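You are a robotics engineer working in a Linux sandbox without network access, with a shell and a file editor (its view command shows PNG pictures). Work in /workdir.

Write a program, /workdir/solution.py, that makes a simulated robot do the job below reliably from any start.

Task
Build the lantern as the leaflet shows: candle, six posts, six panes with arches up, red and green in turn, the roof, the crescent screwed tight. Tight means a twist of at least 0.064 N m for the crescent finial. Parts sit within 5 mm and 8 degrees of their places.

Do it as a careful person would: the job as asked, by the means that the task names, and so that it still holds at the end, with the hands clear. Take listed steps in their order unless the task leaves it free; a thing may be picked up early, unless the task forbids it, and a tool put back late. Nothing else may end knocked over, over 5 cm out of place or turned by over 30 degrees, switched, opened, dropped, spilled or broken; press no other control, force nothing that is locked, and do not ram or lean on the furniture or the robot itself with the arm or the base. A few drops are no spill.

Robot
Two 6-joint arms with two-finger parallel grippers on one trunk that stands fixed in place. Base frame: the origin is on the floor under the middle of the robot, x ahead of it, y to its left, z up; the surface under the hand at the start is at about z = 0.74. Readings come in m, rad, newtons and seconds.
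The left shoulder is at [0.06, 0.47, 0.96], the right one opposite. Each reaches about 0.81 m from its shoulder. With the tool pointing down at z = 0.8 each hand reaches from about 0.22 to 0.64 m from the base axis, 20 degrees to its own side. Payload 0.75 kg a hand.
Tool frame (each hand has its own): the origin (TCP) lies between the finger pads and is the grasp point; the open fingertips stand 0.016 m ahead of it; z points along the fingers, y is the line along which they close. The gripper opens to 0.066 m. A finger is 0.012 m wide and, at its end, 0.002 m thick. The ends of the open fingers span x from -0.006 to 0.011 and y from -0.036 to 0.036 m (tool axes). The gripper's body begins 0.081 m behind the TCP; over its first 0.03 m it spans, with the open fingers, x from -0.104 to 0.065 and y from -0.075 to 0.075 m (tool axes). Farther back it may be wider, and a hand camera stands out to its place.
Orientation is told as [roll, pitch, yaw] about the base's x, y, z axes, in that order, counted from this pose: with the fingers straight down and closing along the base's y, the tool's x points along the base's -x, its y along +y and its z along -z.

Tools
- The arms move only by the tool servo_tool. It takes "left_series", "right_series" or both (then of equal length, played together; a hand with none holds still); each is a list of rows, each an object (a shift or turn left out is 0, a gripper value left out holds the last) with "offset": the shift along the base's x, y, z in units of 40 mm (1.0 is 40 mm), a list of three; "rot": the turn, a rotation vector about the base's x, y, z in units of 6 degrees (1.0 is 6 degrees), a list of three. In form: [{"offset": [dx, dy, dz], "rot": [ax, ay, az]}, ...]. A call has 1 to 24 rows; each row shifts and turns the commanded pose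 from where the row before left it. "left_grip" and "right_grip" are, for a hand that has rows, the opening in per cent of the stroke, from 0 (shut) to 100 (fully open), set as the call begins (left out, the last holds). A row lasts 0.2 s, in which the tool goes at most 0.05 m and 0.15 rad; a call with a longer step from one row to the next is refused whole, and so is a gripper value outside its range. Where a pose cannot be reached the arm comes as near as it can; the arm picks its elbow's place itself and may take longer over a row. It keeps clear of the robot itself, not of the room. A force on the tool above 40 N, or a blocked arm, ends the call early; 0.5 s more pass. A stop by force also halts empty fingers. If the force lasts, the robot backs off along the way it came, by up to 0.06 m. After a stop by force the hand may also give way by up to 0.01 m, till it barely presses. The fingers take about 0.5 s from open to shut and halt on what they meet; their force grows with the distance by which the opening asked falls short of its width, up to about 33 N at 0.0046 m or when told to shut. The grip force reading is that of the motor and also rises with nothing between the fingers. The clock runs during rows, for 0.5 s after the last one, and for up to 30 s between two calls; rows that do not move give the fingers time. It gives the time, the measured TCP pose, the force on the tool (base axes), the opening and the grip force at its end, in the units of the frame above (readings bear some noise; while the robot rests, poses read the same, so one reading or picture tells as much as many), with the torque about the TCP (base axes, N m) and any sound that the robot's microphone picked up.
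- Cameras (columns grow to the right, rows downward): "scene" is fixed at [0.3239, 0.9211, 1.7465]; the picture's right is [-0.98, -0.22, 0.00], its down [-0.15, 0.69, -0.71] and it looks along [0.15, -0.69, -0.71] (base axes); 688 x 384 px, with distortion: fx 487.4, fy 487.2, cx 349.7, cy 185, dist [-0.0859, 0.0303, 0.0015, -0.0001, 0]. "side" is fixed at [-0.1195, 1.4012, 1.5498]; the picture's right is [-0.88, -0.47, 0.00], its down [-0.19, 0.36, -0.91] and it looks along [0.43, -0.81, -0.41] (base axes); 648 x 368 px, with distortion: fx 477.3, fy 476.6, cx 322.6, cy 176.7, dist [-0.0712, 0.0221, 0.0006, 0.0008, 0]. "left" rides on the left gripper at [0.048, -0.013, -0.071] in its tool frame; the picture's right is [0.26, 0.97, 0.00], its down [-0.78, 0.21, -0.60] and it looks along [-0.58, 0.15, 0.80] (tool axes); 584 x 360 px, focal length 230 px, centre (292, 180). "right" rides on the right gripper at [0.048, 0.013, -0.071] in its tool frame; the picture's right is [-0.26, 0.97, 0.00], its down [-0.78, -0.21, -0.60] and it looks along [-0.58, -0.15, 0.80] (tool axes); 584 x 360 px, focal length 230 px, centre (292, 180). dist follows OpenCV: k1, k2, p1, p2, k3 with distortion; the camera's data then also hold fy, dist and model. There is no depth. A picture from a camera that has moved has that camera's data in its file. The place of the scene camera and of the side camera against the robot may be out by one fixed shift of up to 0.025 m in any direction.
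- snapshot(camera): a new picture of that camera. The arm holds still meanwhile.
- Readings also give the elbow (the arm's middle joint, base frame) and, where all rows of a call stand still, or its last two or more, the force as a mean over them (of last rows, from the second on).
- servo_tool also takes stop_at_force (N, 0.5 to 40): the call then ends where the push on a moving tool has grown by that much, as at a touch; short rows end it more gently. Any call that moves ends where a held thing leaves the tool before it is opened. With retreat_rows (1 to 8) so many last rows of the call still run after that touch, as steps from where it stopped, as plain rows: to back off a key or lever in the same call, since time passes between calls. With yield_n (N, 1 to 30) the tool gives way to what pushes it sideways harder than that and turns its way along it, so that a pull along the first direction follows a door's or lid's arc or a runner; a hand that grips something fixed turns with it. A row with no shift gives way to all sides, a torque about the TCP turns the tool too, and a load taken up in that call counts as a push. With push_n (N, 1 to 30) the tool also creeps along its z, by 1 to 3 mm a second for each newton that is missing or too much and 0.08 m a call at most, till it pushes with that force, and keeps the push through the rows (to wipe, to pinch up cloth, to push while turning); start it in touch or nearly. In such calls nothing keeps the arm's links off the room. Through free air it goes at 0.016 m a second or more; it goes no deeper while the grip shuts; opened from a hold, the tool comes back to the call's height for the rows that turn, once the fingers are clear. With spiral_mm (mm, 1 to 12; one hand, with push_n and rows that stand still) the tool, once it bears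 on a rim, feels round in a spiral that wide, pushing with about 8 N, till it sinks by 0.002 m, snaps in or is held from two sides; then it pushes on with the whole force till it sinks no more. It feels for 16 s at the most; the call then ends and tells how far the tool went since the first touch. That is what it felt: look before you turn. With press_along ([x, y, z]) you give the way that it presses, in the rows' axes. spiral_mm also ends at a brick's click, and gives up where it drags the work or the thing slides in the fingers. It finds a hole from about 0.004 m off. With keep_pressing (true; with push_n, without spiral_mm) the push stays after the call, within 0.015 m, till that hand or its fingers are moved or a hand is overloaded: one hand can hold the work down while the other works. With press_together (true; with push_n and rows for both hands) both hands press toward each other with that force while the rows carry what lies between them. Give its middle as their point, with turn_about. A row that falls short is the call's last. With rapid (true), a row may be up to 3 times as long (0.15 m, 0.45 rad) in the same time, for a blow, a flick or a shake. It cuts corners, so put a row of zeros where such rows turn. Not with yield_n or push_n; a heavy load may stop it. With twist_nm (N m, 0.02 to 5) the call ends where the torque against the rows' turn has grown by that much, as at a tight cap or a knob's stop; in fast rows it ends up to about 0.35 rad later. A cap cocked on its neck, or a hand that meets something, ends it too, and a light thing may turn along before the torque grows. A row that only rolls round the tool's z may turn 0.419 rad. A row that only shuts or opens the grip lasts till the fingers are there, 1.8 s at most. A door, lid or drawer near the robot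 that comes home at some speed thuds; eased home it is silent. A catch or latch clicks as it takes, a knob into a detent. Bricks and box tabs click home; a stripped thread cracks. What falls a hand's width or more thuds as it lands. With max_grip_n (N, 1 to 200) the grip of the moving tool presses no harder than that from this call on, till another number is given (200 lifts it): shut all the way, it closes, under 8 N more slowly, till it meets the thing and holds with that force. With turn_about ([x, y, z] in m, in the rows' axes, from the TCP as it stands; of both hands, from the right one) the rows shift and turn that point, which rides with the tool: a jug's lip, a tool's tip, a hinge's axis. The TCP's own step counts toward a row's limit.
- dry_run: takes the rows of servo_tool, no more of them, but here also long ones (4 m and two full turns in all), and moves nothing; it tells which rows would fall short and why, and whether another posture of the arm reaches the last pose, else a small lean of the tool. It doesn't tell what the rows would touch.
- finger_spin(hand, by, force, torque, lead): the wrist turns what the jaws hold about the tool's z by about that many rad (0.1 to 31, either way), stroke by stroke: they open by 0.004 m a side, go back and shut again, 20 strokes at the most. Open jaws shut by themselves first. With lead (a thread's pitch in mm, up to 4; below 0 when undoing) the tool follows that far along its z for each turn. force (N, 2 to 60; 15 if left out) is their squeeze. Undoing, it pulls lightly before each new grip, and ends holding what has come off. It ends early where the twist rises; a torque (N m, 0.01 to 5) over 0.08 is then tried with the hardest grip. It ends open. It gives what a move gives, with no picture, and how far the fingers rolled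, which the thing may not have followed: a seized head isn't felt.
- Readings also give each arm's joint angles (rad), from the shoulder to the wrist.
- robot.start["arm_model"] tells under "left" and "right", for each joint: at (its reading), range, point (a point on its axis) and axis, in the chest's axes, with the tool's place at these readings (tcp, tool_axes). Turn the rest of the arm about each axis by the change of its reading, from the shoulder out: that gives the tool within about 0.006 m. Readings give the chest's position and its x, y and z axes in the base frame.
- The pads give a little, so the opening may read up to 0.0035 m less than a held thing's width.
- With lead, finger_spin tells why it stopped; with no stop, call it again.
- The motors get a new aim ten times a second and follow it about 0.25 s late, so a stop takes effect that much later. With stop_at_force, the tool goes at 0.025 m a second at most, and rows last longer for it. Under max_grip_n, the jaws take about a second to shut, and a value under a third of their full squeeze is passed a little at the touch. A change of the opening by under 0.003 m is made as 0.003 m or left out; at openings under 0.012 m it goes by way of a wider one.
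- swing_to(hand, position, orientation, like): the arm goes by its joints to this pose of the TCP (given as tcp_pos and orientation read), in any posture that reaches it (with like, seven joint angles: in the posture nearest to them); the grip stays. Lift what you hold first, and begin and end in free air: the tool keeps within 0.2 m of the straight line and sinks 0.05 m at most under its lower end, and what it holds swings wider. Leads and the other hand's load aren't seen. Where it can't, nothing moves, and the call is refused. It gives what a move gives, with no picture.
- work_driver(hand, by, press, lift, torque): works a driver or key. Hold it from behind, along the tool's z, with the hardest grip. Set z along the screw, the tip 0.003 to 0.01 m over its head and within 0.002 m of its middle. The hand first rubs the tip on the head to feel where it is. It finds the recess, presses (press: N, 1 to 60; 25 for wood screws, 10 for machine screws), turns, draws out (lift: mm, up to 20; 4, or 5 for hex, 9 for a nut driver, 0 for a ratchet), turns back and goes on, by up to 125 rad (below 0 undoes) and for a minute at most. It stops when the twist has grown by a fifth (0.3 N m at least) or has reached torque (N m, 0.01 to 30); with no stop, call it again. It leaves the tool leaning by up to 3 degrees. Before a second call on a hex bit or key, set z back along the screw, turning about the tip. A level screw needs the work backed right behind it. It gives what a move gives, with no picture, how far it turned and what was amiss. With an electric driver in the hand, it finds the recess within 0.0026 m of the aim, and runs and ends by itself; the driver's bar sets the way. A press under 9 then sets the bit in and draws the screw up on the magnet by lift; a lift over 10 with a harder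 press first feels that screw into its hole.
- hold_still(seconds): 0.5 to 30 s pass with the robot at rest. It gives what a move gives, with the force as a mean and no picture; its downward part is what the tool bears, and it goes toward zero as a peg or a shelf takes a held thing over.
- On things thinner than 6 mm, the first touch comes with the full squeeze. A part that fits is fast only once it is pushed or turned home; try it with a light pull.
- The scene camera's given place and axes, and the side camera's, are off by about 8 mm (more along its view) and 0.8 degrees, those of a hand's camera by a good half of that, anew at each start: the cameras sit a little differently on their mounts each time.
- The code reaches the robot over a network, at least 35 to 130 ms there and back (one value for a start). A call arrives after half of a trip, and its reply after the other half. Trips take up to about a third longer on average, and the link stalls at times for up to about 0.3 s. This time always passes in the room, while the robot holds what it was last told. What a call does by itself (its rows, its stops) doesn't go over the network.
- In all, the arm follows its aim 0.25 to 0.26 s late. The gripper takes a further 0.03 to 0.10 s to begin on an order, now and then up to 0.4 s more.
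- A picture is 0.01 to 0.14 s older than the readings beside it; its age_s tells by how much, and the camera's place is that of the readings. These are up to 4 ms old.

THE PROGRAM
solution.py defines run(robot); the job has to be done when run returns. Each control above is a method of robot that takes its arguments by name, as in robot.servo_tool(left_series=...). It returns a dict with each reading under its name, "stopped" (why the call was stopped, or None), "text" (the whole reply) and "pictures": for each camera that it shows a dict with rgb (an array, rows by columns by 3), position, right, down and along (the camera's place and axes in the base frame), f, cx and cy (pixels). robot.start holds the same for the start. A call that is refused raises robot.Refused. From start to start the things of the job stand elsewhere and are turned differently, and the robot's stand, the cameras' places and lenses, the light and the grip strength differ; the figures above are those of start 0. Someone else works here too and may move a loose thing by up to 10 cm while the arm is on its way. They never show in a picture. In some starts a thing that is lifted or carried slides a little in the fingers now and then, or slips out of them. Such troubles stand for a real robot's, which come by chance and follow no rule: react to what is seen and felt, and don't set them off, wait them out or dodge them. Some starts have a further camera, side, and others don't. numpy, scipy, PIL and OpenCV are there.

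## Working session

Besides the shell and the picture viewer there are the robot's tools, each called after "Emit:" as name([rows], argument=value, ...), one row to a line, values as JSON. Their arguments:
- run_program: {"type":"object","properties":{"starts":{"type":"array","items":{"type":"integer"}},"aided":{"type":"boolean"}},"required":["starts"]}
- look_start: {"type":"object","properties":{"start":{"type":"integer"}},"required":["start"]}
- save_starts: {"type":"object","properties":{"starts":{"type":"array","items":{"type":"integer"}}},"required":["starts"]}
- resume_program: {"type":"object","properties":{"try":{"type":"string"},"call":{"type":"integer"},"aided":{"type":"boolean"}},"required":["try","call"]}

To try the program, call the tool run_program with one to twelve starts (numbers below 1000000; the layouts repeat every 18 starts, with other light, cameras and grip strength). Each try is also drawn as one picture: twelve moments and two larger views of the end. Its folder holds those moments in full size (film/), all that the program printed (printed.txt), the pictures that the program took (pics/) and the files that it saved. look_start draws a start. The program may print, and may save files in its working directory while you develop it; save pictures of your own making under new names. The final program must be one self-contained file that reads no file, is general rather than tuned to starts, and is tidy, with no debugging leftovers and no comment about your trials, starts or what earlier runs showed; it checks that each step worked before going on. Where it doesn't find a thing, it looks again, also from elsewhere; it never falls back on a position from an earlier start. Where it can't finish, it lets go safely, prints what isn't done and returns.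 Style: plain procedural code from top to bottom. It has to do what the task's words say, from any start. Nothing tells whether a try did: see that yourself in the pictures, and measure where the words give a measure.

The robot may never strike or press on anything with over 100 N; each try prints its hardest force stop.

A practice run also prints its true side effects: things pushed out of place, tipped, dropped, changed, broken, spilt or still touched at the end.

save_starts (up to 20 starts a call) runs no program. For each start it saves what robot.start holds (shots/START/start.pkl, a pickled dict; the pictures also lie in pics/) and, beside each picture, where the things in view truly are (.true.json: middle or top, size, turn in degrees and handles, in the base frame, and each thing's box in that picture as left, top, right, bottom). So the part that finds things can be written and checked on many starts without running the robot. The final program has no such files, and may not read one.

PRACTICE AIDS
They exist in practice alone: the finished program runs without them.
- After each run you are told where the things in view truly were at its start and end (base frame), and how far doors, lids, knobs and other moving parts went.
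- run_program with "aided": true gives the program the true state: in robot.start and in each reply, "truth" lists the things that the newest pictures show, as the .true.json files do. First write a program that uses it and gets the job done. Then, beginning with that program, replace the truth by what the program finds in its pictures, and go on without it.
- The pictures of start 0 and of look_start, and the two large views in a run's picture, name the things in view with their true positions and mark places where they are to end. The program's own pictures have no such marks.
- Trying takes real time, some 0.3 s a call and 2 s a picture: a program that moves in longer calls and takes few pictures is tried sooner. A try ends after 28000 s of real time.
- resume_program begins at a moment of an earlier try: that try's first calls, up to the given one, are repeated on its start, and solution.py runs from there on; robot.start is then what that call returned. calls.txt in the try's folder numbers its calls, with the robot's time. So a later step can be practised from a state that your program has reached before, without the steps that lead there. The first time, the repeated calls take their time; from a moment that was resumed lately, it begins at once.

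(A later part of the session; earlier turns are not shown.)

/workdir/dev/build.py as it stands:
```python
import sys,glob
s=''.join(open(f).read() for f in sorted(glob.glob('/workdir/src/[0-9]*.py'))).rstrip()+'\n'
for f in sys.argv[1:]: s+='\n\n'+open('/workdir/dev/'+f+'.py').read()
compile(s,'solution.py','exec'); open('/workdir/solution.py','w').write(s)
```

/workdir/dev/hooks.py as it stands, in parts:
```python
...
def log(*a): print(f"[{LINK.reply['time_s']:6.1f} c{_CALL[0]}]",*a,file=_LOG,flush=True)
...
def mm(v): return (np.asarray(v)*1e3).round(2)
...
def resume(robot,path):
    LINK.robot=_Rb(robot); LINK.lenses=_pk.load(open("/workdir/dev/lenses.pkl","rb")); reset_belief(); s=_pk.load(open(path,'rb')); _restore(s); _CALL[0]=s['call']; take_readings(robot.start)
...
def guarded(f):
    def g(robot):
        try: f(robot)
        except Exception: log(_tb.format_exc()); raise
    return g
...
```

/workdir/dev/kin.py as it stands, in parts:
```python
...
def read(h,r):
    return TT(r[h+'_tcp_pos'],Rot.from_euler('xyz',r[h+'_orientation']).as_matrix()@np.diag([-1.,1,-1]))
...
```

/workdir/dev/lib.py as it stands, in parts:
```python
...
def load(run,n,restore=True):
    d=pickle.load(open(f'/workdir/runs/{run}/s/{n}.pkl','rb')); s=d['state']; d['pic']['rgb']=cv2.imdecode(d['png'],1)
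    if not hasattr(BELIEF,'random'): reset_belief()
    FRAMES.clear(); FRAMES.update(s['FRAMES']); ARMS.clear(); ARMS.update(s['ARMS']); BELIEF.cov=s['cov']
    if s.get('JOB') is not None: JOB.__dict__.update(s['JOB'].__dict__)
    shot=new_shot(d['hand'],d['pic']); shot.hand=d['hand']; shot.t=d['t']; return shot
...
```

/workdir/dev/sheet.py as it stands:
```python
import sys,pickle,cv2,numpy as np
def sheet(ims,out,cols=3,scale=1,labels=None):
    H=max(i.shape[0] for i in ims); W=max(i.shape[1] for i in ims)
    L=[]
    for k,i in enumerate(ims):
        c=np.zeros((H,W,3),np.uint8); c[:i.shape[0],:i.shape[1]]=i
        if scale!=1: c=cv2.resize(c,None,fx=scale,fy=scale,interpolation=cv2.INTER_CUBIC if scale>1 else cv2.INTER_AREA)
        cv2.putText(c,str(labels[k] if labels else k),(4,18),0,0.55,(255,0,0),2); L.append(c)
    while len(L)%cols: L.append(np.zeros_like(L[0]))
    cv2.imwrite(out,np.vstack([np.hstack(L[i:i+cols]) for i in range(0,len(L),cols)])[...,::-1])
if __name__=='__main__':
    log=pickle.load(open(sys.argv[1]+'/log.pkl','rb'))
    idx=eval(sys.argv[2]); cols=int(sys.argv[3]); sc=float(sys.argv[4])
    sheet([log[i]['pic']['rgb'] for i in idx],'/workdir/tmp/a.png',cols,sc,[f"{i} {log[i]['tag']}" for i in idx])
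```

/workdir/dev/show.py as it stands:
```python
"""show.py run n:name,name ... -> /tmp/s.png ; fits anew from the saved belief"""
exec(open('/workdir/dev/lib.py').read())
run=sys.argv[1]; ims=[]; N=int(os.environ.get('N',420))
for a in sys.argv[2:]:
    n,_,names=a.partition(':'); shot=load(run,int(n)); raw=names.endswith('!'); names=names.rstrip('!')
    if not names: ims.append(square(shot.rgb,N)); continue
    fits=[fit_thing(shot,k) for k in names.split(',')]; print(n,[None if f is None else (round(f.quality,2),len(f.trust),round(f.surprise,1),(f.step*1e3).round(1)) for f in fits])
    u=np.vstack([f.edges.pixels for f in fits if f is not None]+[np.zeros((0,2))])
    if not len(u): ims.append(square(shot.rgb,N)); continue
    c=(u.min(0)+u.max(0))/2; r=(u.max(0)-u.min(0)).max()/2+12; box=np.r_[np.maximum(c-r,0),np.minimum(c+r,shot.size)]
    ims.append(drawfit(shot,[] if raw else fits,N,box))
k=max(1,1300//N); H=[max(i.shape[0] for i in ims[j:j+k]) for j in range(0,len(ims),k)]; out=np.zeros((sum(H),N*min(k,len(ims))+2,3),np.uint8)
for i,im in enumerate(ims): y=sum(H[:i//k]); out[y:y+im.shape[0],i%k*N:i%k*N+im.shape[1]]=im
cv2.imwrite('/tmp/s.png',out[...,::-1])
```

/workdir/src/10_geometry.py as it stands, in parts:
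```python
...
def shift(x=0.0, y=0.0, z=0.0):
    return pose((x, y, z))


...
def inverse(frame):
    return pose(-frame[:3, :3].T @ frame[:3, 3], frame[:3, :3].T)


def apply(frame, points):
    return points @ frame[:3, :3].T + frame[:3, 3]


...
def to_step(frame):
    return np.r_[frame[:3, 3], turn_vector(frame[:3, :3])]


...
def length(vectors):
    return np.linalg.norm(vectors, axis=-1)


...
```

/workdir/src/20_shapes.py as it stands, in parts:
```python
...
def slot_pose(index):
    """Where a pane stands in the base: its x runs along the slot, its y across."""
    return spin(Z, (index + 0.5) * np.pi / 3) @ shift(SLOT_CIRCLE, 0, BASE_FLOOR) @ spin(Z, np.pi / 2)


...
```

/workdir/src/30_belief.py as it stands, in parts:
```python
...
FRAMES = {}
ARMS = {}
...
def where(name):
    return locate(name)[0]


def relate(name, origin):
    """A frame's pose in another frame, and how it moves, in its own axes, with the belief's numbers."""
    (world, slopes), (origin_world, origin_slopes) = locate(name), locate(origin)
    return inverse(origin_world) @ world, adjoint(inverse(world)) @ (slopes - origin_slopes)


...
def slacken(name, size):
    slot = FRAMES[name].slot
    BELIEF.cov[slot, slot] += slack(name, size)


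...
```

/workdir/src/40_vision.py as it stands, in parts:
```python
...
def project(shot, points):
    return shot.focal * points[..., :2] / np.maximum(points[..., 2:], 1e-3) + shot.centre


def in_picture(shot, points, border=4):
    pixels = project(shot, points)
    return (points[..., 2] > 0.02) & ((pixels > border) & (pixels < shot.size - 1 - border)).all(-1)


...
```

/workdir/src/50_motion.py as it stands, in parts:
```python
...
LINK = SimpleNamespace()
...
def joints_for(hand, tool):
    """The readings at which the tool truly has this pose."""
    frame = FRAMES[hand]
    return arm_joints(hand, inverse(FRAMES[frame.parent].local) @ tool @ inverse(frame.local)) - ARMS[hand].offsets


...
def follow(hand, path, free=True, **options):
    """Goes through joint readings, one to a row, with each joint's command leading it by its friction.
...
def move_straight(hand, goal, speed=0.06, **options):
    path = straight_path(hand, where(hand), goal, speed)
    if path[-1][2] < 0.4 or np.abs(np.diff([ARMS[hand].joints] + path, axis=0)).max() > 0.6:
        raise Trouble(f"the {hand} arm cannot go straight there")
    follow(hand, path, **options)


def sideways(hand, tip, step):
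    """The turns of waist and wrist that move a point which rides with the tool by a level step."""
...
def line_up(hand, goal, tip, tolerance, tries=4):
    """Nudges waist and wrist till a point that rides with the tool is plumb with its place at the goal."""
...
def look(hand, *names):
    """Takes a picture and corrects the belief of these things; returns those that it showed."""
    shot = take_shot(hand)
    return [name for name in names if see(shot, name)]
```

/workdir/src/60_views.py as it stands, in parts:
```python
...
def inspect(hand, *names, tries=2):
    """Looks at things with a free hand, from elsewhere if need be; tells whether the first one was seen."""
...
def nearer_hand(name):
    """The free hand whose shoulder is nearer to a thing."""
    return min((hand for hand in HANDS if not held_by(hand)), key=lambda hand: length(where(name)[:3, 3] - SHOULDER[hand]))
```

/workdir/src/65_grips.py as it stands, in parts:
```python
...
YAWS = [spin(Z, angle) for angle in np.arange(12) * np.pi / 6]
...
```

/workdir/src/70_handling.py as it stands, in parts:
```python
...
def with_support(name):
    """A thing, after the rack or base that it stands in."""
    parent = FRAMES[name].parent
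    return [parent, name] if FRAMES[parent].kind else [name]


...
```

View /workdir/start0/pics/000_scene.png

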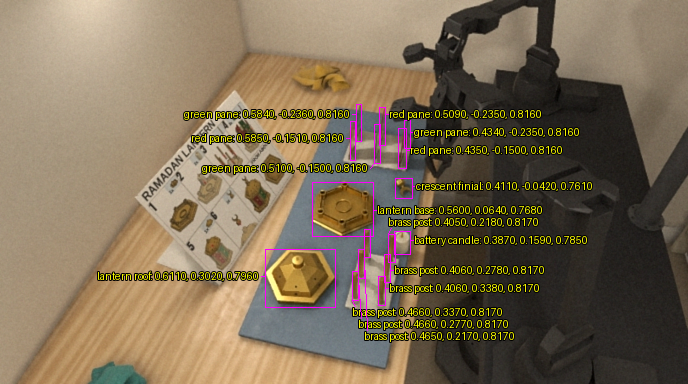

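```bash
cd /workdir; cat dev/lib.py; cat dev/t17.py; cat dev/exh.py; cat dev/e4.py dev/e3.py; ls runs; cat runs/018_start3/log.txt | tail -50
```

```text
"""development: load the source parts as one namespace"""
import glob,pickle,time,sys,os
for _f in sorted(glob.glob('/workdir/src/[0-9]*.py')): exec(compile(open(_f).read(),_f,'exec'))
np.set_printoptions(precision=4,suppress=True,linewidth=200)
sys.path.insert(0,'/workdir/dev')
from sheet import sheet
def rd(h,r): return pose(r[h+'_tcp_pos'],Rotation.from_euler('xyz',r[h+'_orientation']).as_matrix()@np.diag([-1.,1,-1]))
def campose(p):
    u,_,vt=np.linalg.svd(np.array([p['right'],p['down'],p['along']]).T); return pose(p['position'],u@vt)
def drawfit(shot,fits,n=450,box=None):
    E=[(f.edges,f.trust) if hasattr(f,'edges') else (f,np.ones(len(f.pixels))) for f in fits if f is not None]
    u=np.vstack([e.pixels for e,_ in E]+[np.zeros((0,2))])
    if box is None: box=np.r_[np.maximum(u.min(0)-8,0),np.minimum(u.max(0)+8,shot.size)] if len(u) else np.r_[0,0,shot.size]
    b=np.array(box).astype(int); im=shot.rgb[b[1]:b[3],b[0]:b[2]]; s=n/max(im.shape[:2]); im=cv2.resize(im,None,fx=s,fy=s,interpolation=cv2.INTER_CUBIC)
    for e,tr in E:
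        for a,v,t in zip(e.pixels,e.normals,tr):
            c=(a-b[:2]+.5)*s-.5; d=np.array([-v[1],v[0]])*min(3,s*.7)
            cv2.line(im,tuple(((c-d)*16).astype(int)),tuple(((c+d)*16).astype(int)),(255,0,255) if t>.4 else (0,255,255),1,cv2.LINE_AA,4)
    return im
def square(im,n=450):
    k=n/max(im.shape[:2]); return cv2.resize(im,None,fx=k,fy=k,interpolation=cv2.INTER_AREA if k<1 else cv2.INTER_CUBIC)
def load(run,n,restore=True):
    d=pickle.load(open(f'/workdir/runs/{run}/s/{n}.pkl','rb')); s=d['state']; d['pic']['rgb']=cv2.imdecode(d['png'],1)
    if not hasattr(BELIEF,'random'): reset_belief()
    FRAMES.clear(); FRAMES.update(s['FRAMES']); ARMS.clear(); ARMS.update(s['ARMS']); BELIEF.cov=s['cov']
    if s.get('JOB') is not None: JOB.__dict__.update(s['JOB'].__dict__)
    shot=new_shot(d['hand'],d['pic']); shot.hand=d['hand']; shot.t=d['t']; return shot
def wire(shot,shape,T,im,s=1,col=(0,255,0)):
    for _,e in shape.solids:
        lo,up=np.split(e,2)
        for a,b in zip(np.vstack([lo,lo,up]),np.vstack([up,np.roll(lo,1,0),np.roll(up,1,0)])):
            P=apply(T,np.linspace(a,b,30)); P=P[P[:,2]>.012]
            if len(P)>1: cv2.polylines(im,[(((project(shot,P)+.5)*s-.5)*16).astype(np.int32)],0,col,1,cv2.LINE_AA,4)
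    return im
exec(open('/workdir/dev/lib.py').read())
import json
KIND={'lantern base':'base','battery candle':'candle','brass post':'post','red pane':'red pane','green pane':'green pane','lantern roof':'roof','crescent finial':'crescent'}
def truth_list(s):
    L=[]
    for f in glob.glob(f'/workdir/shots/{s%18}/pics/*.true.json'):
        for t in json.load(open(f))['things']:
            if t['name'] in KIND and not any(length(np.array(t['centre'])-u['centre'])<.004 for u in L): L.append(t)
    return L
ims=[]
for s in range(18):
    L=truth_list(s); G=lambda n:np.array([t['centre'][:2] for t in L if t['name'].endswith(n)])
    im=np.full((250,420,3),255,np.uint8); P=lambda p:(int(230-p[1]*400),int(300-p[0]*400))
    for h in HANDS:
        for r in (.55,.59): cv2.circle(im,P(SHOULDER[h]),int(r*400),(200,200,200),1)
    e=G('post')[:,0].min()-.055; cv2.line(im,P((e,.6)),P((e,-.6)),(0,0,255),1)
    for n,r,c in (('base',.094,(200,150,0)),('roof',.0845,(150,100,0)),('candle',.019,(0,0,0)),('finial',.028,(255,0,255))): cv2.circle(im,P(G(n)[0]),int(r*400),c,1)
    for n,a,b in (('post',.05,.08),('pane',.095,.075)):
        c=G(n).mean(0); cv2.rectangle(im,P(c-(a,b)),P(c+(a,b)),(0,150,0),1)
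    f=[t for t in L if t['name'].endswith('finial')][0]; a=np.radians(f['yaw']); cv2.line(im,P(G('finial')[0]),P(G('finial')[0]+.028*np.array([np.sin(a),-np.cos(a)])),(255,0,255),1)
    b=G('base')[0]; cv2.putText(im,f"{s} L{length(b-SHOULDER['left'][:2]):.2f} R{length(b-SHOULDER['right'][:2]):.2f}",(3,14),0,.5,(0,0,0),1); ims.append(im[:225])
cv2.imwrite('/tmp/lay.png',np.vstack([np.hstack(ims[i:i+3]) for i in range(0,18,3)])[...,::-1])
s=pickle.load(open('runs/010_start3/cp_d.pkl','rb'))
for h in HANDS: print(h,s['ARMS'][h].joints,s['ARMS'][h].aim,s['ARMS'][h].offsets)
print(s['FRAMES']['base'].local)
def tool_axes(az,tilt,roll=0): return turn(Z*az)@turn(-Y*tilt)@np.diag([-1.,1,-1])@turn(Z*roll)
def az_of(h,p): return heading(np.asarray(p)-SHOULDER[h])
def goto(h,T,speed=.2,**k): return follow(h,joint_path(h,ARMS[h].joints,joints_for(h,T),speed),**k)
def view_at(h,p,dist,tilt,roll=0,daz=0,ang=.3):
    R=tool_axes(az_of(h,p)+daz,tilt,roll); d=R@unit(np.array([-np.sin(ang),.06*SIDE[h],np.cos(ang)]))
    return pose(np.asarray(p)-dist*d-R@camera_mount(h)[:3,3],R)
def look(h,names=None,q=.55):
    shot=take_shot(h); out={}
    for n in names or sorted(things(),key=lambda n:-shape_of(n).radius):
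        f=fit_thing(shot,n)
        if f is None: continue
        ok=f.quality>q and f.surprise<6 and len(f.trust)>20
        if ok: accept(shot,n,f)
        out[n]=f"{'' if ok else 'X'}{f.quality:.2f}/{len(f.trust)}/{f.surprise:.1f}"
    log('shot',shot.n,h,' '.join(f'{k}:{v}' for k,v in out.items())); return shot
def calib(h):
    c=where('base')[:3,3]; 
    for d,t,r in ((.28,.4,0),(.22,.7,0),(.22,.5,1.3),(.26,.3,2.6),(.2,.6,-1.3)):
        goto(h,view_at(h,c,d,t+.1*(h=='right'),r*SIDE[h])); look(h,['base']); 
    log(h,mm(ARMS[h].offsets))
def park(h): goto(h,pose((.3,.36*SIDE[h],1.03),tool_axes(-.4*SIDE[h],.2)))
def err(h,T): W=where(h); return np.r_[mm(W[:3,3]-T[:3,3]),mm(turn_vector(W[:3,:3]@T[:3,:3].T))]
def trav(h,T,opening=None,speed=.18):
    t=_tm.process_time(); q=joints_for(h,T); o=max(ARMS[h].opening,opening or 0)
    if not within_reach(q): raise Exception('UNREACHABLE')
    P=plan_path(h,ARMS[h].joints,q,o,surroundings(h),load_of(h),speed)
    if P is None: raise Exception('NO PATH')
    log('trav',h,len(P),'rows cpu',round(_tm.process_time()-t,2)); r=follow(h,P,**({} if opening is None else dict(opening=opening))); assert np.abs(ARMS[h].joints-q).max()<.1,(ARMS[h].joints,q)
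def best_grasp(h,Tos,point,yaws,tilts,opening,ignore=()):
    room=surroundings(h,ignore); best=None
    for yaw in yaws:
        for tilt in tilts:
            G=pose(point,tool_axes(yaw,tilt))@shift(-.003,0,0); c=abs(tilt)
            for To in Tos:
                q=joints_for(h,To@G); q2=joints_for(h,shift(z=.035)@To@G)
                if not(within_reach(q) and within_reach(q2)): c=1e9; break
                c+=.05*abs(q[5])+.1*abs(q[3])+(best is not None and c>best[0] or 100*max(0,.004-arm_gap(h,q,opening,room))*10)
            if best is None or c<best[0]: best=(c,G,yaw,tilt)
    log('grasp',h,np.array([best[0],best[2],best[3]])); return best[1]
def pick(h,n,G,opening,force=None,lift=.035):
    trav(h,shift(z=.05)@where(n)@G,opening); L=[k for k in (FRAMES[n].parent,n) if k!='mat']; look(h,L); move_straight(h,shift(z=.025)@where(n)@G); look(h,L)
    move_straight(h,where(n)@G); line_up(h,where(n)@G,np.zeros(3),.0007); log('at grasp',err(h,where(n)@G))
    set_grip(h,0,max_grip_n=force or 200); log('gripped',n,mm(ARMS[h].opening),LINK.reply[h+'_grasp_force'],err(h,where(n)@G)); assert ARMS[h].opening>.0008; attach(n,h); loosen(n,spread(.001,.02))
    if lift: move_straight(h,shift(z=lift)@where(h)); look(h,[n]); log('in hand',n,mm(to_step(G@FRAMES[n].local)),mm(ARMS[h].opening))
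def rel(n,goal): return mm(to_step(inverse(goal)@relate(n,'base')[0]))
def place(h,n,goal,rim,opening,off=(0,0),over=.003):
    T=lambda z:where('base')@shift(*off,z)@goal@inverse(FRAMES[n].local); o=OTHER[h]
    trav(h,T(rim+.02)); loosen(n,spread(.0005,.01)); look(h); look(o); move_straight(h,T(rim+.004)); look(h); look(o)
    line_up(h,T(rim+.004),FRAMES[n].local[:3,3],.0004); log('hover',n,rel(n,goal))
    for z in (rim-.004,-over):
        d=T(z)[2,3]-where(h)[2,3]; follow(h,straight_path(h,where(h),shift(z=d)@where(h),.04),free=False); log(' pushed',mm(z),rel(n,goal),LINK.reply[h+'_ft_force'],mm(ARMS[h].opening))
    loosen(n,spread(.002,.02)); loosen('base',spread((.001,.001,0),(0,0,.01))); look(o); log(' seen',rel(n,goal))
    set_grip(h,opening); attach(n,'base'); loosen(n,spread(.002,.02)); move_straight(h,shift(z=.04)@where(h)); look(o); look(h); log(' left',rel(n,goal),mm(FRAMES['base'].local[:3,3]))
def sync(h,T):
    r=LINK.robot.swing_to(hand=h,position=T[:3,3].tolist(),orientation=Rotation.from_matrix(T[:3,:3]@np.diag([-1.,1,-1])).as_euler('xyz').tolist(),like=list(LINK.reply[h+'_joint angles']))
    take_readings(r); A=ARMS[h]; A.aim=arm_joints(h,T); A.sag=SAG.copy(); log('sync',h,mm(A.aim-A.joints))
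def observer(h,p,dist=.2):
    for t in (.7,.6,.5,.4,.3):
        T=view_at(h,p,dist,t,ang=.55); q=joints_for(h,T)
        if within_reach(q): return T
def pane_plan(h,n,k):
    best=None; room=surroundings(h)
    for flip in (0,np.pi):
        goal=slot_pose(k)@spin(Z,flip)
        for side in (0,np.pi):
            for lean in np.arange(-.9,.91,.1):
                G=spin(Z,side)@shift(0,0,PANE_HEIGHT-DEEP)@spin(Y,np.pi+lean)@shift(-.003,0,0); c=abs(lean)
                for To in (where(n),where('base')@goal):
                    q=joints_for(h,To@G); q2=joints_for(h,shift(z=.04)@To@G)
                    if not(within_reach(q) and within_reach(q2)): c=1e9; break
                    c+=.05*abs(q[5])+.1*abs(q[3])+1000*max(0,.004-arm_gap(h,q,.018,room))+3*max(0,1.15-q2[2])
                if best is None or c<best[0]: best=(c,G,goal,lean,side,flip)
    log('PANE',n,'slot',k,np.array([best[0],*best[3:]])); return best[:3]
DEEP=.012
def run(robot):
    resume(robot,'/workdir/runs/012_start3/cp_d.pkl'); h='right'; o='left'; A=ARMS[h]
    sync(h,pose((.3,-.3,1.04),tool_axes(.6,.1)))
    for n in things():
        if FRAMES[n].parent=='base': loosen(n,spread(.001,.01))
    put('pane rack','mat',inverse(where('mat'))@shift(.4115,-.2465,where('mat')[2,3])@spin(Z,np.radians(-1)),spread((.001,.001,0),(0,0,.01)))
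    for i,p in enumerate(PANE_PLACES): put(f'pane {i}','pane rack',p,spread((.0005,.0005,.0002),(.025,.005,.02)))
    k=0; n='pane 3'; B=where('base'); p=(B@slot_pose(k))[:3,3]+.04*Z
    trav(o,view_at(o,p,.2,.45,ang=.75)); look(o,['base']); log(ARMS[o].joints)
    c,G,goal=pane_plan(h,n,k); pick(h,n,G,.018,lift=.03); L=['base',n]
    T=lambda z,off=(0,0):where('base')@goal@shift(*off,z)@inverse(FRAMES[n].local)
    trav(h,pose(-.017*unit((where('base')@goal)[:3,3]-where('base')[:3,3])*(1,1,0))@T(.03),speed=.1); loosen(n,spread(.0005,.01)); look(h,L); look(o,L); checkpoint('h'); log(A.joints)
    for off in ((0,0),(0,.001),(0,-.001),(0,.002),(0,-.002)):
        move_straight(h,T(.029,off)); move_straight(h,T(.024,off)); look(h,L); look(o,L)
        line_up(h,T(.024,off),FRAMES[n].local[:3,3],.0004,3); log('HOVER',mm(off),rel(n,goal),'sag',mm(A.sag))
        W=where(h); z0=(inverse(goal)@relate(n,'base')[0])[2,3]; last=W
        for z in (.016,.009):
            nxt=shift(z=z-z0)@W; follow(h,straight_path(h,last,nxt,.04),free=False); last=nxt; log('  to',mm(z),rel(n,goal),LINK.reply[h+'_ft_force'])
        loosen(n,spread(.0005,.005)); look(o,L); look(h,L); log('  seen',rel(n,goal)); follow(h,straight_path(h,last,shift(z=.005)@W,.04),free=False); loosen(n,spread(.0005,.01))
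run=guarded(run)
def run(robot):
    connect(_Rb(robot)); from_truth(truth_list(start_no()))
    park('right'); calib('left'); look('left',['left']); park('left'); calib('right'); look('right',['right']); checkpoint('a')
    Y12=np.arange(12)*np.pi/6; h='left'
    trav('right',view_at('right',where('base')[:3,3]+.03*Z,.25,.9))
    c=where('candle'); goal=shift(z=BASE_FLOOR)@spin(Z,heading(relate('candle','base')[0][:,0]))
    G=best_grasp(h,[c,where('base')@goal],(0,0,.035),Y12,(0,.2,.4,.6),.055); pick(h,'candle',G,.055); place(h,'candle',goal,.006,.055,over=.001); checkpoint('b')
    B=where('base'); new=shift(.35-B[0,3],0-B[1,3])@B; k=min(range(6),key=lambda k:(B@slot_pose(k))[0,3]-.5*(B@slot_pose(k))[1,3])
    G=slot_pose(k)@best_grasp(h,[B@slot_pose(k),new@slot_pose(k)],(0,0,.018),(0,np.pi),(-.4,-.2,0,.2,.4),.025,['base'])
    trav('right',view_at('right',new[:3,3]+.03*Z,.25,.9)); pick(h,'base',G,.025,lift=0)
    move_straight(h,new@G,.05,free=False); log('dragged',err(h,new@G),LINK.reply[h+'_ft_force']); loosen('base',spread(.003,.05)); look('right'); log(mm(to_step(G@FRAMES['base'].local)))
    set_grip(h,.025); attach('base','mat'); loosen('base',spread(.003,.05)); move_straight(h,shift(z=.08)@where(h)); look('right'); look(h); log('base',mm(to_step(inverse(new)@where('base')))); checkpoint('c')
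    order=sorted(range(6),key=lambda k:(where('base')@socket_pose(k))[1,3]); posts=sorted([n for n in things() if FRAMES[n].kind=='post'],key=lambda n:where(n)[1,3])
    for n,k,off in zip(posts,order,((0,0),(0,0),(.001,0),(0,.001),(-.002,0),(0,-.002))):
        goal=socket_pose(k); goal=goal@spin(Z,heading(relate(n,'base')[0][:,0])-k*np.pi/3-.6)
        G=best_grasp(h,[where(n),where('base')@goal],(0,0,POST_LENGTH-.008),Y12,(0,.15,.3),.03); pick(h,n,G,.03); place(h,n,goal,.02,.025,off)
    checkpoint('d')
002_start0
003_start7
004_start3
004_start7
004_start9
005_start10
005_start5
006_start5
007_start3
008_start3
009_start3
009_start4
009_start5
010_start3
011_start3
012_start3
013_start3
014_start3
015_start3
016_start22
016_start3
017_start3
018_start3
[ 297.3 c260]   shot 9 right pane 3 0.77/52/s0.8
[ 297.3 c260]   seen [-0.9   0.32 10.45  3.19  6.58 -5.03]
[ 301.1 c264]   shot 10 right base 0.81/184/s1.1
[ 301.1 c264]   shot 10 right pane 3 0.71/78/s1.8
[ 301.1 c265]   shot 11 left base 0.55/223/s1.7
[ 301.1 c265]   shot 11 left pane 3 0.68/87/s0.9
[ 303.5 c267] HOVER [0. 1.] [ 0.15  0.81 21.83  1.8  -1.35  2.85] sag [  1.15 -27.86  -6.22  -0.39   0.24   2.65]
[ 304.5 c268]   to 16.0 [  1.1    2.53  19.25   3.36 -10.18   0.99] [4.7, 7.1, 14.0]
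[ 305.5 c269]   to 9.0 [  2.97   3.49  18.89   7.67 -20.03   3.65] [4.2, 5.1, 17.3]
[ 305.5 c270]   shot 12 left base 0.55/228/s1.3
[ 305.5 c270]   shot 12 left pane 3 0.60/81/s1.5
[ 305.5 c271]   shot 13 right base 0.82/170/s1.4
[ 305.5 c271]   shot 13 right pane 3 0.73/101/s2.4 MOVED
[ 305.5 c271]   seen [  4.38   4.03  20.93   1.71 -33.18  39.71]
[ 309.3 c275]   shot 14 right base 0.79/182/s1.1
[ 309.3 c275]   shot 14 right pane 3 0.82/70/s2.4
[ 309.3 c276]   shot 15 left base 0.54/230/s1.0
[ 309.3 c276]   shot 15 left pane 3 0.73/94/s3.2 MOVED
[ 312.7 c279] HOVER [ 0. -1.] [-0.86 -0.83 19.81 -5.77 -2.51 46.89] sag [ -0.28 -24.71  -7.35  -0.74  -3.33   1.05]
[ 313.7 c280]   to 16.0 [ 0.27 -0.62 17.02 -3.88 -9.47 46.13] [1.6, 2.3, 4.2]
[ 314.8 c281]   to 9.0 [  1.45  -0.11  13.43  -1.05 -14.5   48.54] [1.6, 1.5, 9.6]
[ 314.8 c282]   shot 16 left base 0.52/217/s1.3
[ 314.8 c282]   shot 16 left pane 3 0.75/83/s2.0
[ 314.8 c283]   shot 17 right base 0.80/175/s1.0
[ 314.8 c283]   shot 17 right pane 3 0.74/75/s2.9 MOVED
[ 314.8 c283]   seen [  8.01   3.07  17.48   0.17 -67.83  67.6 ]
[ 318.4 c287]   shot 18 right base 0.80/181/s0.5
[ 318.4 c287]   shot 18 right pane 3 0.81/95/s2.6 MOVED
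[ 318.4 c288]   shot 19 left base 0.55/232/s0.8
[ 318.4 c288]   shot 19 left pane 3 0.69/113/s2.0 MOVED
[ 321.9 c291] HOVER [0. 2.] [ -0.18   0.9   18.92  13.86  49.39 -59.15] sag [ -0.68 -24.61  -4.56  -0.46  -2.59  -1.31]
[ 322.9 c292]   to 16.0 [  0.04   0.9   16.33  13.87  49.41 -59.14] [0.7, 1.0, 3.2]
[ 323.8 c293]   to 9.0 [  1.23   1.26  12.92  15.67  44.38 -58.81] [4.2, 6.6, 12.9]
[ 323.8 c294]   shot 20 left base 0.53/210/s0.7
[ 323.8 c294]   shot 20 left pane 3 0.69/63/s2.0
[ 323.8 c295]   shot 21 right base 0.79/172/s0.5
[ 323.8 c295]   shot 21 right pane 3 0.75/111/s3.7
[ 323.8 c295]   seen [  1.     2.85  14.02  27.36  54.7  -60.67]
[ 327.6 c299]   shot 22 right base 0.79/169/s0.8
[ 327.6 c299]   shot 22 right pane 3 0.76/70/s2.1
[ 327.6 c300]   shot 23 left base 0.54/236/s0.7
[ 327.6 c300]   shot 23 left pane 3 0.67/84/s1.0
[ 330.1 c302] HOVER [ 0. -2.] [ 0.24 -2.1  23.84  4.67 -2.88  4.95] sag [ -0.7  -24.08  -7.96  -0.58   0.05  -1.78]
[ 331.1 c303]   to 16.0 [ 0.61 -2.24 16.86  6.67 -5.82  5.3 ] [0.9, 3.1, 4.9]
[ 332.1 c304]   to 9.0 [  2.33  -1.47  14.5    8.66 -12.77   5.68] [4.0, 5.7, 13.9]
[ 332.1 c305]   shot 24 left base 0.51/227/s1.1
[ 332.1 c305]   shot 24 left pane 3 0.62/74/s2.8
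[ 332.1 c306]   shot 25 right base 0.82/158/s0.7
[ 332.1 c306]   shot 25 right pane 3 0.84/56/s3.5 MOVED
[ 332.1 c306]   seen [  7.78  -6.9   18.52 -41.21 -69.46 -22.47]
```

```bash
cd /workdir; cat > dev/e8.py <<'EOF'
def find(n):
    slacken(n,.001); L=with_support(n)[::-1]; log('find',n,inspect(nearer_hand(n),*L))
def rel(n,goal): return mm(to_step(inverse(goal)@relate(n,'base')[0]))
def feel_in(hand,name,goal,depth,press=.0035):
    arm,tip=ARMS[hand],FRAMES[name].local[:3,3]; seat=where('base')@goal
    height=lambda:(inverse(goal)@relate(name,'base')[0])[2,3]
    W,z0=where(hand),height(); last=arm.joints; nudge=np.zeros(3); k=0; z=z0
    while z>depth and k<7:
        before=z
        target=joints_for(hand,shift(z=z-press-z0)@W)+sideways(hand,tip,nudge)
        n=2 if k==0 else 3+k
        follow(hand,np.linspace(last,target,n+1)[1:],free=False); last=target; z=height()
        log('   ',k,mm(inverse(seat)[:3,:3]@nudge)[:2],rel(name,goal),LINK.reply[hand+'_ft_force'])
        rim=.0196 if z>.0165 else .0135
        if before-z>.0012 or abs(z-rim)>.0018:
            if k: k=0; nudge=apply(where(hand),tip)-apply(W,tip)
            if before-z<.0002: press+=.001
        else:
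            k+=1; way=seat[:3,0] if z>.0165 else seat[:3,1]
            if k==1: centre=nudge.copy(); sign=np.sign((seat[:3,3]-where(name)[:3,3])@way)
            nudge=centre+way*sign*(-1)**(k+1)*(.001+.0012*((k+1)//2))
        if press>.008: break
    return z<=depth,last
def run(robot):
    resume(robot,'/workdir/runs/018_start3/cp_h.pkl'); n='pane 3'; h='right'; o='left'; A=ARMS[h]; L=['base',n]
    goal=min([slot_pose(0)@s for s in YAWS[::6]],key=lambda g:length(to_step(inverse(g)@relate(n,'base')[0])))
    T=lambda z,off=(0,0):where('base')@goal@shift(*off,z)@inverse(FRAMES[n].local)
    for off in ((0,.0015),(0,-.0015),(.0015,0),(-.0015,0),(.0015,.002),(-.0015,-.002)):
        look(h,*L); move_straight(h,T(.029,off)); move_straight(h,T(.024,off)); look(h,*L); look(o,*L)
        line_up(h,T(.024,off),FRAMES[n].local[:3,3],.0005,2); log('HOVER',mm(off),rel(n,goal),'inhand',mm(to_step(FRAMES[n].local))[:3])
        ok,last=feel_in(h,n,goal,.008); 
        slacken(n,.0005); look(o,*L); look(h,*L); log('  SEEN',ok,rel(n,goal)); move_straight(h,shift(z=.026-rel(n,goal)[2]/1e3)@where(h),.04); slacken(n,.0005)
run=guarded(run)
EOF
python3 dev/build.py hooks e8
```

```text
(no output)
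```

Emit:
resume_program(try="018_start3", call=249)

```text
start 3: the program ran to its end; ended at 412 s after 111 calls; force stops 0; side effects: lantern pane0 is still touched; picture: runs/019_start3/film.png
truly, at the start (base frame, m): lantern base middle [0.483, -0.008, 0.768], turned -91.0 degrees; battery candle middle [0.309, 0.048, 0.785], turned 37.0 degrees; brass post middle [0.312, 0.284, 0.817], turned -91.0 degrees; red pane middle [0.339, -0.203, 0.816], turned -91.0 degrees; brass post middle [0.311, 0.224, 0.817], turned -91.0 degrees; green pane middle [0.414, -0.204, 0.816], turned -91.0 degrees; brass post middle [0.31, 0.164, 0.817], turned -91.0 degrees; red pane middle [0.489, -0.205, 0.816], turned -91.0 degrees; brass post middle [0.372, 0.284, 0.817], turned -91.0 degrees; green pane middle [0.338, -0.288, 0.816], turned -91.0 degrees; brass post middle [0.371, 0.224, 0.817], turned -91.0 degrees; red pane middle [0.413, -0.289, 0.816], turned -91.0 degrees; brass post middle [0.37, 0.164, 0.817], turned -91.0 degrees; green pane middle [0.488, -0.29, 0.816], turned -91.0 degrees; lantern roof middle [0.544, 0.173, 0.796], turned -180.0 degrees; crescent finial middle [0.412, -0.135, 0.761], turned 14.0 degrees
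truly, at the end (base frame, m): lantern base middle [0.37, 0.008, 0.768], turned -88.0 degrees; battery candle middle [0.369, 0.009, 0.799], turned 40.0 degrees; brass post middle [0.368, 0.076, 0.821], turned -124.0 degrees; red pane middle [0.399, -0.042, 0.845], turned -153.0 degrees; brass post middle [0.31, 0.04, 0.821], turned -124.0 degrees; green pane middle [0.413, -0.204, 0.816], turned -91.0 degrees; brass post middle [0.313, -0.028, 0.821], turned -125.0 degrees; red pane middle [0.488, -0.205, 0.816], turned -91.0 degrees; brass post middle [0.428, 0.044, 0.821], turned -124.0 degrees; green pane middle [0.336, -0.288, 0.816], turned -91.0 degrees; brass post middle [0.43, -0.024, 0.821], turned -125.0 degrees; red pane middle [0.412, -0.289, 0.816], turned -91.0 degrees; brass post middle [0.373, -0.059, 0.821], turned -128.0 degrees; green pane middle [0.487, -0.29, 0.816], turned -91.0 degrees; lantern roof middle [0.542, 0.173, 0.796], turned -180.0 degrees; crescent finial middle [0.41, -0.134, 0.761], turned 14.0 degrees
```

```bash
cd /workdir; grep -v shot runs/019_start3/log.txt | cut -c8-
```

```text
 c256] HOVER [0.  1.5] [-0.19  1.86 23.6   0.55  1.53  5.85] inhand [21.79 -0.06 98.19]
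 c257]     0 [0. 0.] [ 0.72  1.93 20.31  0.64 -0.43  7.81] [-1.2, -1.9, 3.3]
 c258]     0 [0. 0.] [ 1.12  2.24 18.31  2.6  -0.33  8.12] [1.7, 2.6, 4.8]
 c259]     0 [0. 0.] [ 0.62  1.68 16.    0.71 -0.33  7.77] [2.2, 2.4, 4.4]
 c260]     0 [0. 0.] [ 0.73  2.03 15.21  1.8  -1.25  5.94] [0.9, 0.2, 9.6]
 c261]     1 [-0.  -2.2] [ 1.07  2.17 15.21  4.78 -2.12  4.44] [-0.8, -1.2, 8.5]
 c262]     2 [0.  2.2] [ 1.06  2.76 15.21 -1.01 -3.31 10.39] [-3.4, -4.8, 5.7]
 c263]     3 [-0.  -3.4] [ 1.42  2.47 15.21  6.84 -2.96  4.73] [3.0, 7.0, 11.9]
 c264]     4 [0.  3.4] [ 1.59  3.2  15.11  3.06 -5.05  8.03] [-0.3, -2.8, 9.5]
 c265]     5 [-0.  -4.6] [ 1.97  1.37 15.29  1.14 -5.07  3.69] [1.6, 5.9, 9.5]
 c266]     6 [0.  4.6] [ 1.55  3.97 15.21  7.02 -4.86  6.69] [-4.0, -10.4, 4.7]
 c268]   SEEN False [ 1.36  3.69 15.55  2.72 -5.82 13.51]
 c276] HOVER [ 0.  -1.5] [  0.24  -1.05  20.28  -7.72 -23.05  48.88] inhand [20.22 -2.57 99.52]
 c277]     0 [0. 0.] [  0.04  -0.71  18.88  -7.62 -23.98  46.88] [0.7, 0.7, 7.5]
 c278]     0 [0. 0.] [  0.34  -0.59  18.79  -7.62 -25.01  48.87] [-0.3, 1.3, 8.6]
 c279]     1 [-2.2 -0. ] [  1.64  -0.82  18.6   -7.56 -30.08  53.79] [6.8, 6.8, 7.5]
 c280]     2 [2.2 0. ] [  1.74  -0.81  18.6   -5.61 -30.02  51.12] [0.5, 2.4, 7.8]
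 c281]     3 [-3.4 -0. ] [  0.8   -1.19  18.49  -9.44 -27.94  46.52] [1.9, 1.6, 7.4]
 c282]     4 [3.4 0. ] [  4.32  -0.09  17.83   0.41 -37.94  53.01] [1.3, 2.7, 8.0]
 c283]     5 [-4.6 -0. ] [  0.85  -2.43  18.28 -11.33 -25.89  46.17] [-7.0, -10.1, -1.2]
 c284]     6 [4.6 0. ] [  4.32  -0.31  17.72  -0.45 -36.83  49.83] [-0.3, -0.5, 8.0]
 c285]     0 [4.08 0.74] [  5.08  -0.29  17.73  -2.3  -39.8   48.49] [2.6, 2.3, 8.5]
 c286]     0 [4.08 0.74] [  5.43  -0.25  17.64  -2.26 -41.84  51.46] [2.9, 2.3, 8.4]
 c287]     0 [4.08 0.74] [  5.82  -0.11  17.55  -2.2  -43.82  51.45] [2.2, 3.3, 9.1]
 c288]     0 [4.08 0.74] [  6.29  -0.03  17.56  -2.16 -45.8   50.44] [2.1, 1.7, 9.3]
 c289]     0 [4.08 0.74] [  6.79   0.08  17.37  -2.13 -46.76  48.45] [5.2, 5.1, 10.6]
 c291]   SEEN False [ 2.63  3.55 22.2   7.95  5.03 62.28]
 c299] HOVER [1.5 0. ] [ 1.92  0.47 21.08 -2.16 29.4  36.49] inhand [27.18 -2.45 97.88]
 c300]     0 [0. 0.] [ 2.19  0.79 19.78 -2.24 27.4  38.47] [1.6, 1.2, 4.2]
 c301]     0 [0. 0.] [ 2.25  1.07 19.68 -0.32 27.33 38.89] [-0.8, -1.5, 5.9]
 c302]     1 [-2.2 -0. ] [ 3.03  0.97 19.57 -0.33 23.39 36.88] [5.7, 6.1, 9.2]
 c303]     2 [2.2 0. ] [ 4.08  0.86 19.37 -0.41 20.4  36.86] [-2.4, -0.7, 7.4]
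 c304]     3 [-3.4 -0. ] [ 1.67 -0.03 19.07 -6.93 27.67 36.37] [0.3, -1.8, 4.2]
 c305]     4 [3.4 0. ] [ 3.96  1.18 18.87  0.54 20.39 39.04] [-9.2, -10.0, 2.8]
 c306]     5 [-4.6 -0. ] [ 1.74  1.   18.57 -0.01 27.51 32.87] [7.2, 7.8, 7.1]
 c307]     6 [4.6 0. ] [ 2.73  2.76 18.58  4.59 23.31 37.92] [-5.8, -4.9, 6.4]
 c309]   SEEN False [ 10.62   4.26  24.14  -3.82 -67.5   19.07]
 c317] HOVER [-1.5  0. ] [-2.19 -0.53 18.05 -2.47 35.02 22.37] inhand [23.29 -2.38 98.44]
 c318]     0 [0. 0.] [-0.5   0.22 17.54  0.23 27.92 22.86] [5.9, 7.5, 11.0]
 c319]     0 [0. 0.] [-0.52  0.19 17.54  0.34 28.94 20.87] [5.7, 8.0, 10.4]
 c320]     0 [0. 0.] [-0.18  0.22 17.44  0.28 26.95 20.86] [2.7, 2.7, 10.2]
 c321]     0 [0. 0.] [ 0.04  0.21 17.34  0.28 26.95 20.86] [5.0, 5.0, 11.5]
 c322]     0 [0. 0.] [ 0.44  0.52 17.35  2.16 24.86 21.21] [0.0, -2.1, 9.5]
 c323]     0 [0. 0.] [ 0.63  0.64 17.35  2.16 24.87 21.21] [-3.7, -5.1, 9.1]
 c325]   SEEN False [  6.54   2.59  22.9   12.03 -28.96   7.03]
 c333] HOVER [1.5 2. ] [ 0.35  0.97 16.54 22.   81.26 62.67] inhand [25.68 -0.31 97.29]
 c334]     0 [0. 0.] [ 1.25  0.78 13.94 21.81 79.28 63.66] [1.5, 2.8, 4.8]
 c335]     0 [0. 0.] [ 1.87  1.11 13.23 21.7  77.3  63.66] [2.9, 4.9, 10.2]
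 c336]     1 [-0.  -2.2] [ 2.51  0.81 12.12 18.83 74.43 76.21] [4.1, 7.9, 9.9]
 c337]     2 [0.  2.2] [ 2.49  0.81 12.01 16.75 73.57 77.81] [1.0, -2.0, 6.9]
 c338]     3 [-0.  -3.4] [ 1.55 -0.34  9.64 21.85 77.23 76.72] [-2.9, -3.6, 2.7]
 c339]     0 [ 1.19 -1.31] [ 2.09  0.2   9.62 18.56 73.45 80.14] [-1.7, -1.6, 7.4]
 c340]     0 [ 1.19 -1.31] [ 2.26  0.72  6.43 21.44 70.3  78.73] [2.6, 4.9, 7.3]
 c342]   SEEN True [ 2.38  0.58  6.85 11.57 67.42 64.82]
 c350] HOVER [-1.5 -2. ] [ -0.7   -4.34  19.31 -30.2   -7.21 -59.06] inhand [23.59 -1.69 97.34]
 c351]     0 [0. 0.] [ -0.85  -3.64  19.32 -30.2   -7.25 -57.07] [-1.2, -3.6, 5.6]
 c352]     1 [2.2 0. ] [  0.08  -1.95  19.24 -22.55 -10.5  -55.4 ] [-2.4, -2.3, 7.3]
 c353]     2 [-2.2 -0. ] [  0.52  -2.69  19.35 -28.31 -14.15 -58.75] [4.5, 5.1, 7.4]
 c354]     3 [3.4 0. ] [  2.84  -1.25  19.5  -21.77 -21.48 -53.35] [-0.1, 1.9, 8.8]
 c355]     4 [-3.4 -0. ] [  0.73  -2.76  19.36 -29.22 -14.01 -59.99] [4.1, 3.2, 6.5]
 c356]     5 [4.6 0. ] [  3.59  -0.62  18.71 -16.01 -21.61 -52.05] [0.5, 1.3, 5.1]
 c357]     6 [-4.6 -0. ] [ -1.14  -3.01  17.93 -28.98  -6.86 -61.89] [3.9, 2.2, 2.8]
 c359]   SEEN False [ -1.67  -2.44  17.95 -21.63 -12.49 -66.4 ]
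```

```bash
cd /workdir; grep shot runs/019_start3/log.txt | cut -c8- | head -24 | paste - - ; N=430 python3 dev/show.py 019_start3 "4:pane 3" "5:pane 3" "6:pane 3" "7:pane 3" "8:pane 3" "9:pane 3"
```

```text
 c250]   shot 1 right base 0.80/188/s1.2	 c250]   shot 1 right pane 3 0.73/67/s1.0
 c253]   shot 2 right base 0.81/187/s0.8	 c253]   shot 2 right pane 3 0.69/93/s0.4
 c254]   shot 3 left base 0.56/219/s1.0	 c254]   shot 3 left pane 3 0.71/82/s0.7
 c267]   shot 4 left base 0.52/206/s1.2	 c267]   shot 4 left pane 3 0.66/75/s1.4
 c268]   shot 5 right base 0.81/174/s1.1	 c268]   shot 5 right pane 3 0.69/104/s3.0
 c270]   shot 6 right base 0.80/179/s0.7	 c270]   shot 6 right pane 3 0.76/117/s0.6
 c273]   shot 7 right base 0.81/177/s0.9	 c273]   shot 7 right pane 3 0.81/66/s1.6 MOVED
 c274]   shot 8 left base 0.55/232/s0.7	 c274]   shot 8 left pane 3 0.70/85/s2.8 MOVED
 c290]   shot 9 left base 0.53/232/s1.6	 c290]   shot 9 left pane 3 0.73/89/s2.3 MOVED
 c291]   shot 10 right base 0.80/170/s0.8	 c291]   shot 10 right pane 3 0.76/84/s3.0 MOVED
 c293]   shot 11 right base 0.82/165/s1.7	 c293]   shot 11 right pane 3 0.71/107/s3.6
 c296]   shot 12 right base 0.79/176/s0.7	 c296]   shot 12 right pane 3 0.71/71/s0.4
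4 [(np.float64(0.67), 75, np.float64(1.6), array([-0.4, -0.6,  0.5, -2.2, -0.5,  1.3]))]
5 [(np.float64(0.7), 105, np.float64(2.9), array([-0.2,  0. , -0.1, -3.2,  1.5,  6.8]))]
6 [(np.float64(0.76), 117, np.float64(0.7), array([ 0. , -0. ,  0.1, -0.6,  0.1, -1.8]))]
7 [(np.float64(0.71), 69, np.float64(0.8), array([-0. , -0.1,  0.1, -0.6, -0.1, -1.1]))]
8 [(np.float64(0.63), 87, np.float64(2.1), array([  4.3,  -0.7,  -1. ,  -2.1, -27.5,   8.4]))]
9 [(np.float64(0.62), 76, np.float64(1.8), array([-1.1, -0.7, -0.2, -4.7, 18.6, -1.8]))]
```

View /tmp/s.png

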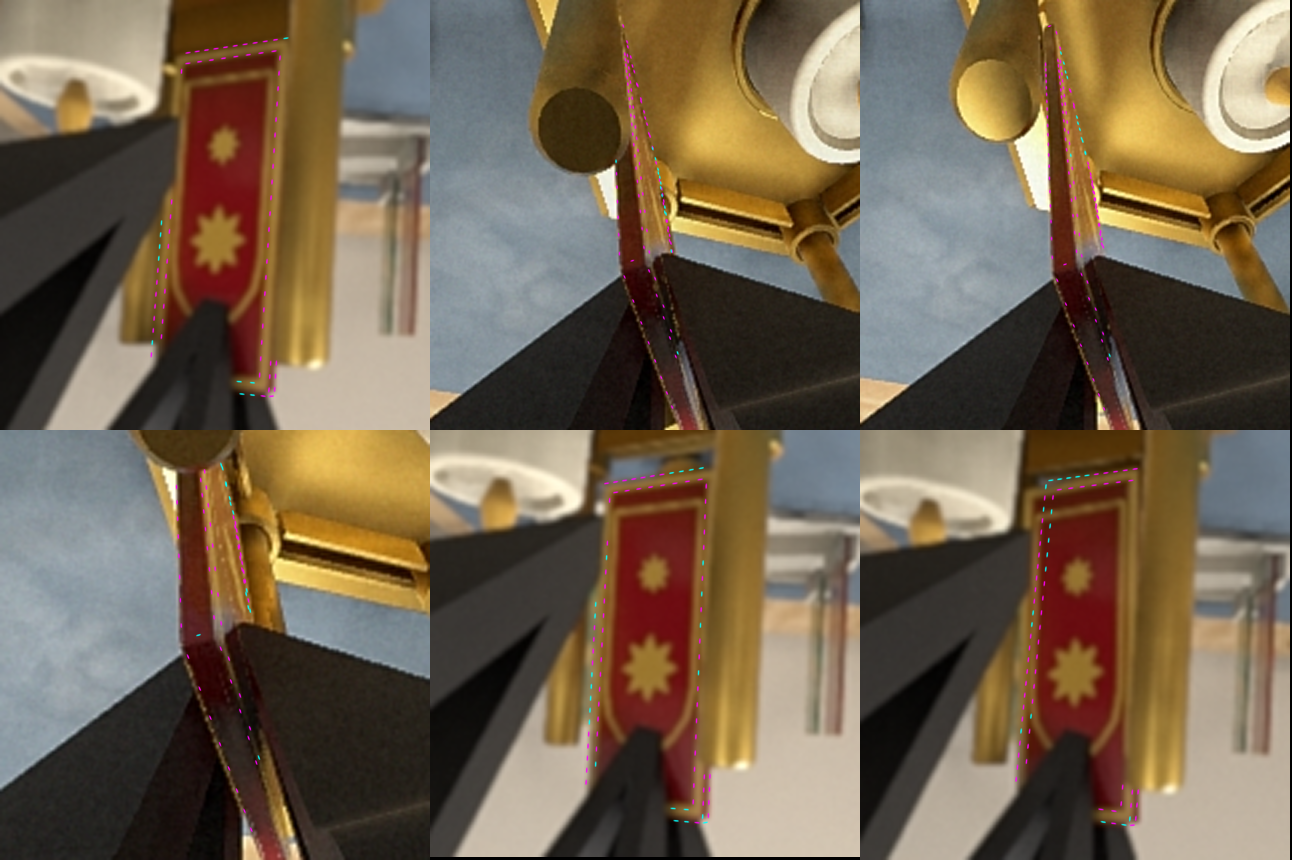

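```bash
cd /workdir; cat > dev/t21.py <<'EOF'
exec(open('/workdir/dev/lib.py').read())
import json,collections
c=collections.Counter()
for f in glob.glob('shots/*/pics/*.true.json'):
    for t in json.load(open(f))['things']:
        if 'pane' in t['name']: c[tuple((k,str(v)) for k,v in t.items() if k in('tilt','size','upside_down'))]+=1
print(c, t)
R=[]
for run in ('010_start3','009_start4','009_start5','009_start3','016_start22','018_start3','013_start3','017_start3'):
    for f in glob.glob(f'runs/{run}/s/*.pkl'):
        n=int(os.path.basename(f)[:-4]); 
        try: shot=load(run,n)
        except Exception as e: continue
        for k in FRAMES:
            if k.startswith('pane ') and k!='pane rack':
                T=relate(k,shot.camera)[0]; c=apply(T,Z*.056)
                if in_picture(shot,apply(T,np.array([[0,0,.01],[0,0,.11]]))).all(): R.append((abs(T[:3,1]@c)/length(c)/c[2],run,n,k,shot.hand))
R.sort(reverse=True); print(R[:14]); ims=[]
for _,run,n,k,h in [r for r in R if r[4]=='right'][:4]+[r for r in R if r[4]=='left'][:3]:
    shot=load(run,n); T=relate(k,shot.camera)[0]; s=-np.sign(T[:3,1]@T[:3,3])
    x,z=np.meshgrid(np.arange(-30,30,1/3)/1e3,np.arange(118,-6,-1/3)/1e3); u=project(shot,apply(T,np.stack([x,0*x+s*.0015,z],-1))).astype(np.float32)
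    ims.append(cv2.remap(shot.rgb,u[...,0],u[...,1],cv2.INTER_CUBIC))
cv2.imwrite('/tmp/s.png',np.hstack(ims)[...,::-1])
EOF
python3 dev/t21.py
```

```text
Counter({(('size', '[0.047, 0.003, 0.112]'), ('tilt', '2')): 432}) {'name': 'crescent finial', 'centre': [0.585, -0.048, 0.761], 'size': [0.034, 0.027, 0.054], 'yaw': -117.0, 'tilt': 107, 'foot_top_z': [0.741, 0.782]}
[(np.float64(5.24015075368608), '010_start3', 86, 'pane 5', 'right'), (np.float64(5.2376550043351235), '010_start3', 85, 'pane 5', 'right'), (np.float64(5.237086723927394), '010_start3', 82, 'pane 5', 'right'), (np.float64(5.236847443422611), '010_start3', 84, 'pane 5', 'right'), (np.float64(5.2360072704109335), '010_start3', 75, 'pane 5', 'right'), (np.float64(5.234084578223292), '010_start3', 76, 'pane 5', 'right'), (np.float64(5.233674817546634), '010_start3', 74, 'pane 5', 'right'), (np.float64(5.232468490503175), '010_start3', 72, 'pane 5', 'right'), (np.float64(5.227055230543102), '010_start3', 65, 'pane 5', 'right'), (np.float64(5.226635238129245), '010_start3', 66, 'pane 5', 'right'), (np.float64(5.2266012177486445), '010_start3', 64, 'pane 5', 'right'), (np.float64(5.224681601797391), '010_start3', 62, 'pane 5', 'right'), (np.float64(5.2218989540035725), '010_start3', 56, 'pane 5', 'right'), (np.float64(5.2176470751433826), '010_start3', 55, 'pane 5', 'right')]
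```

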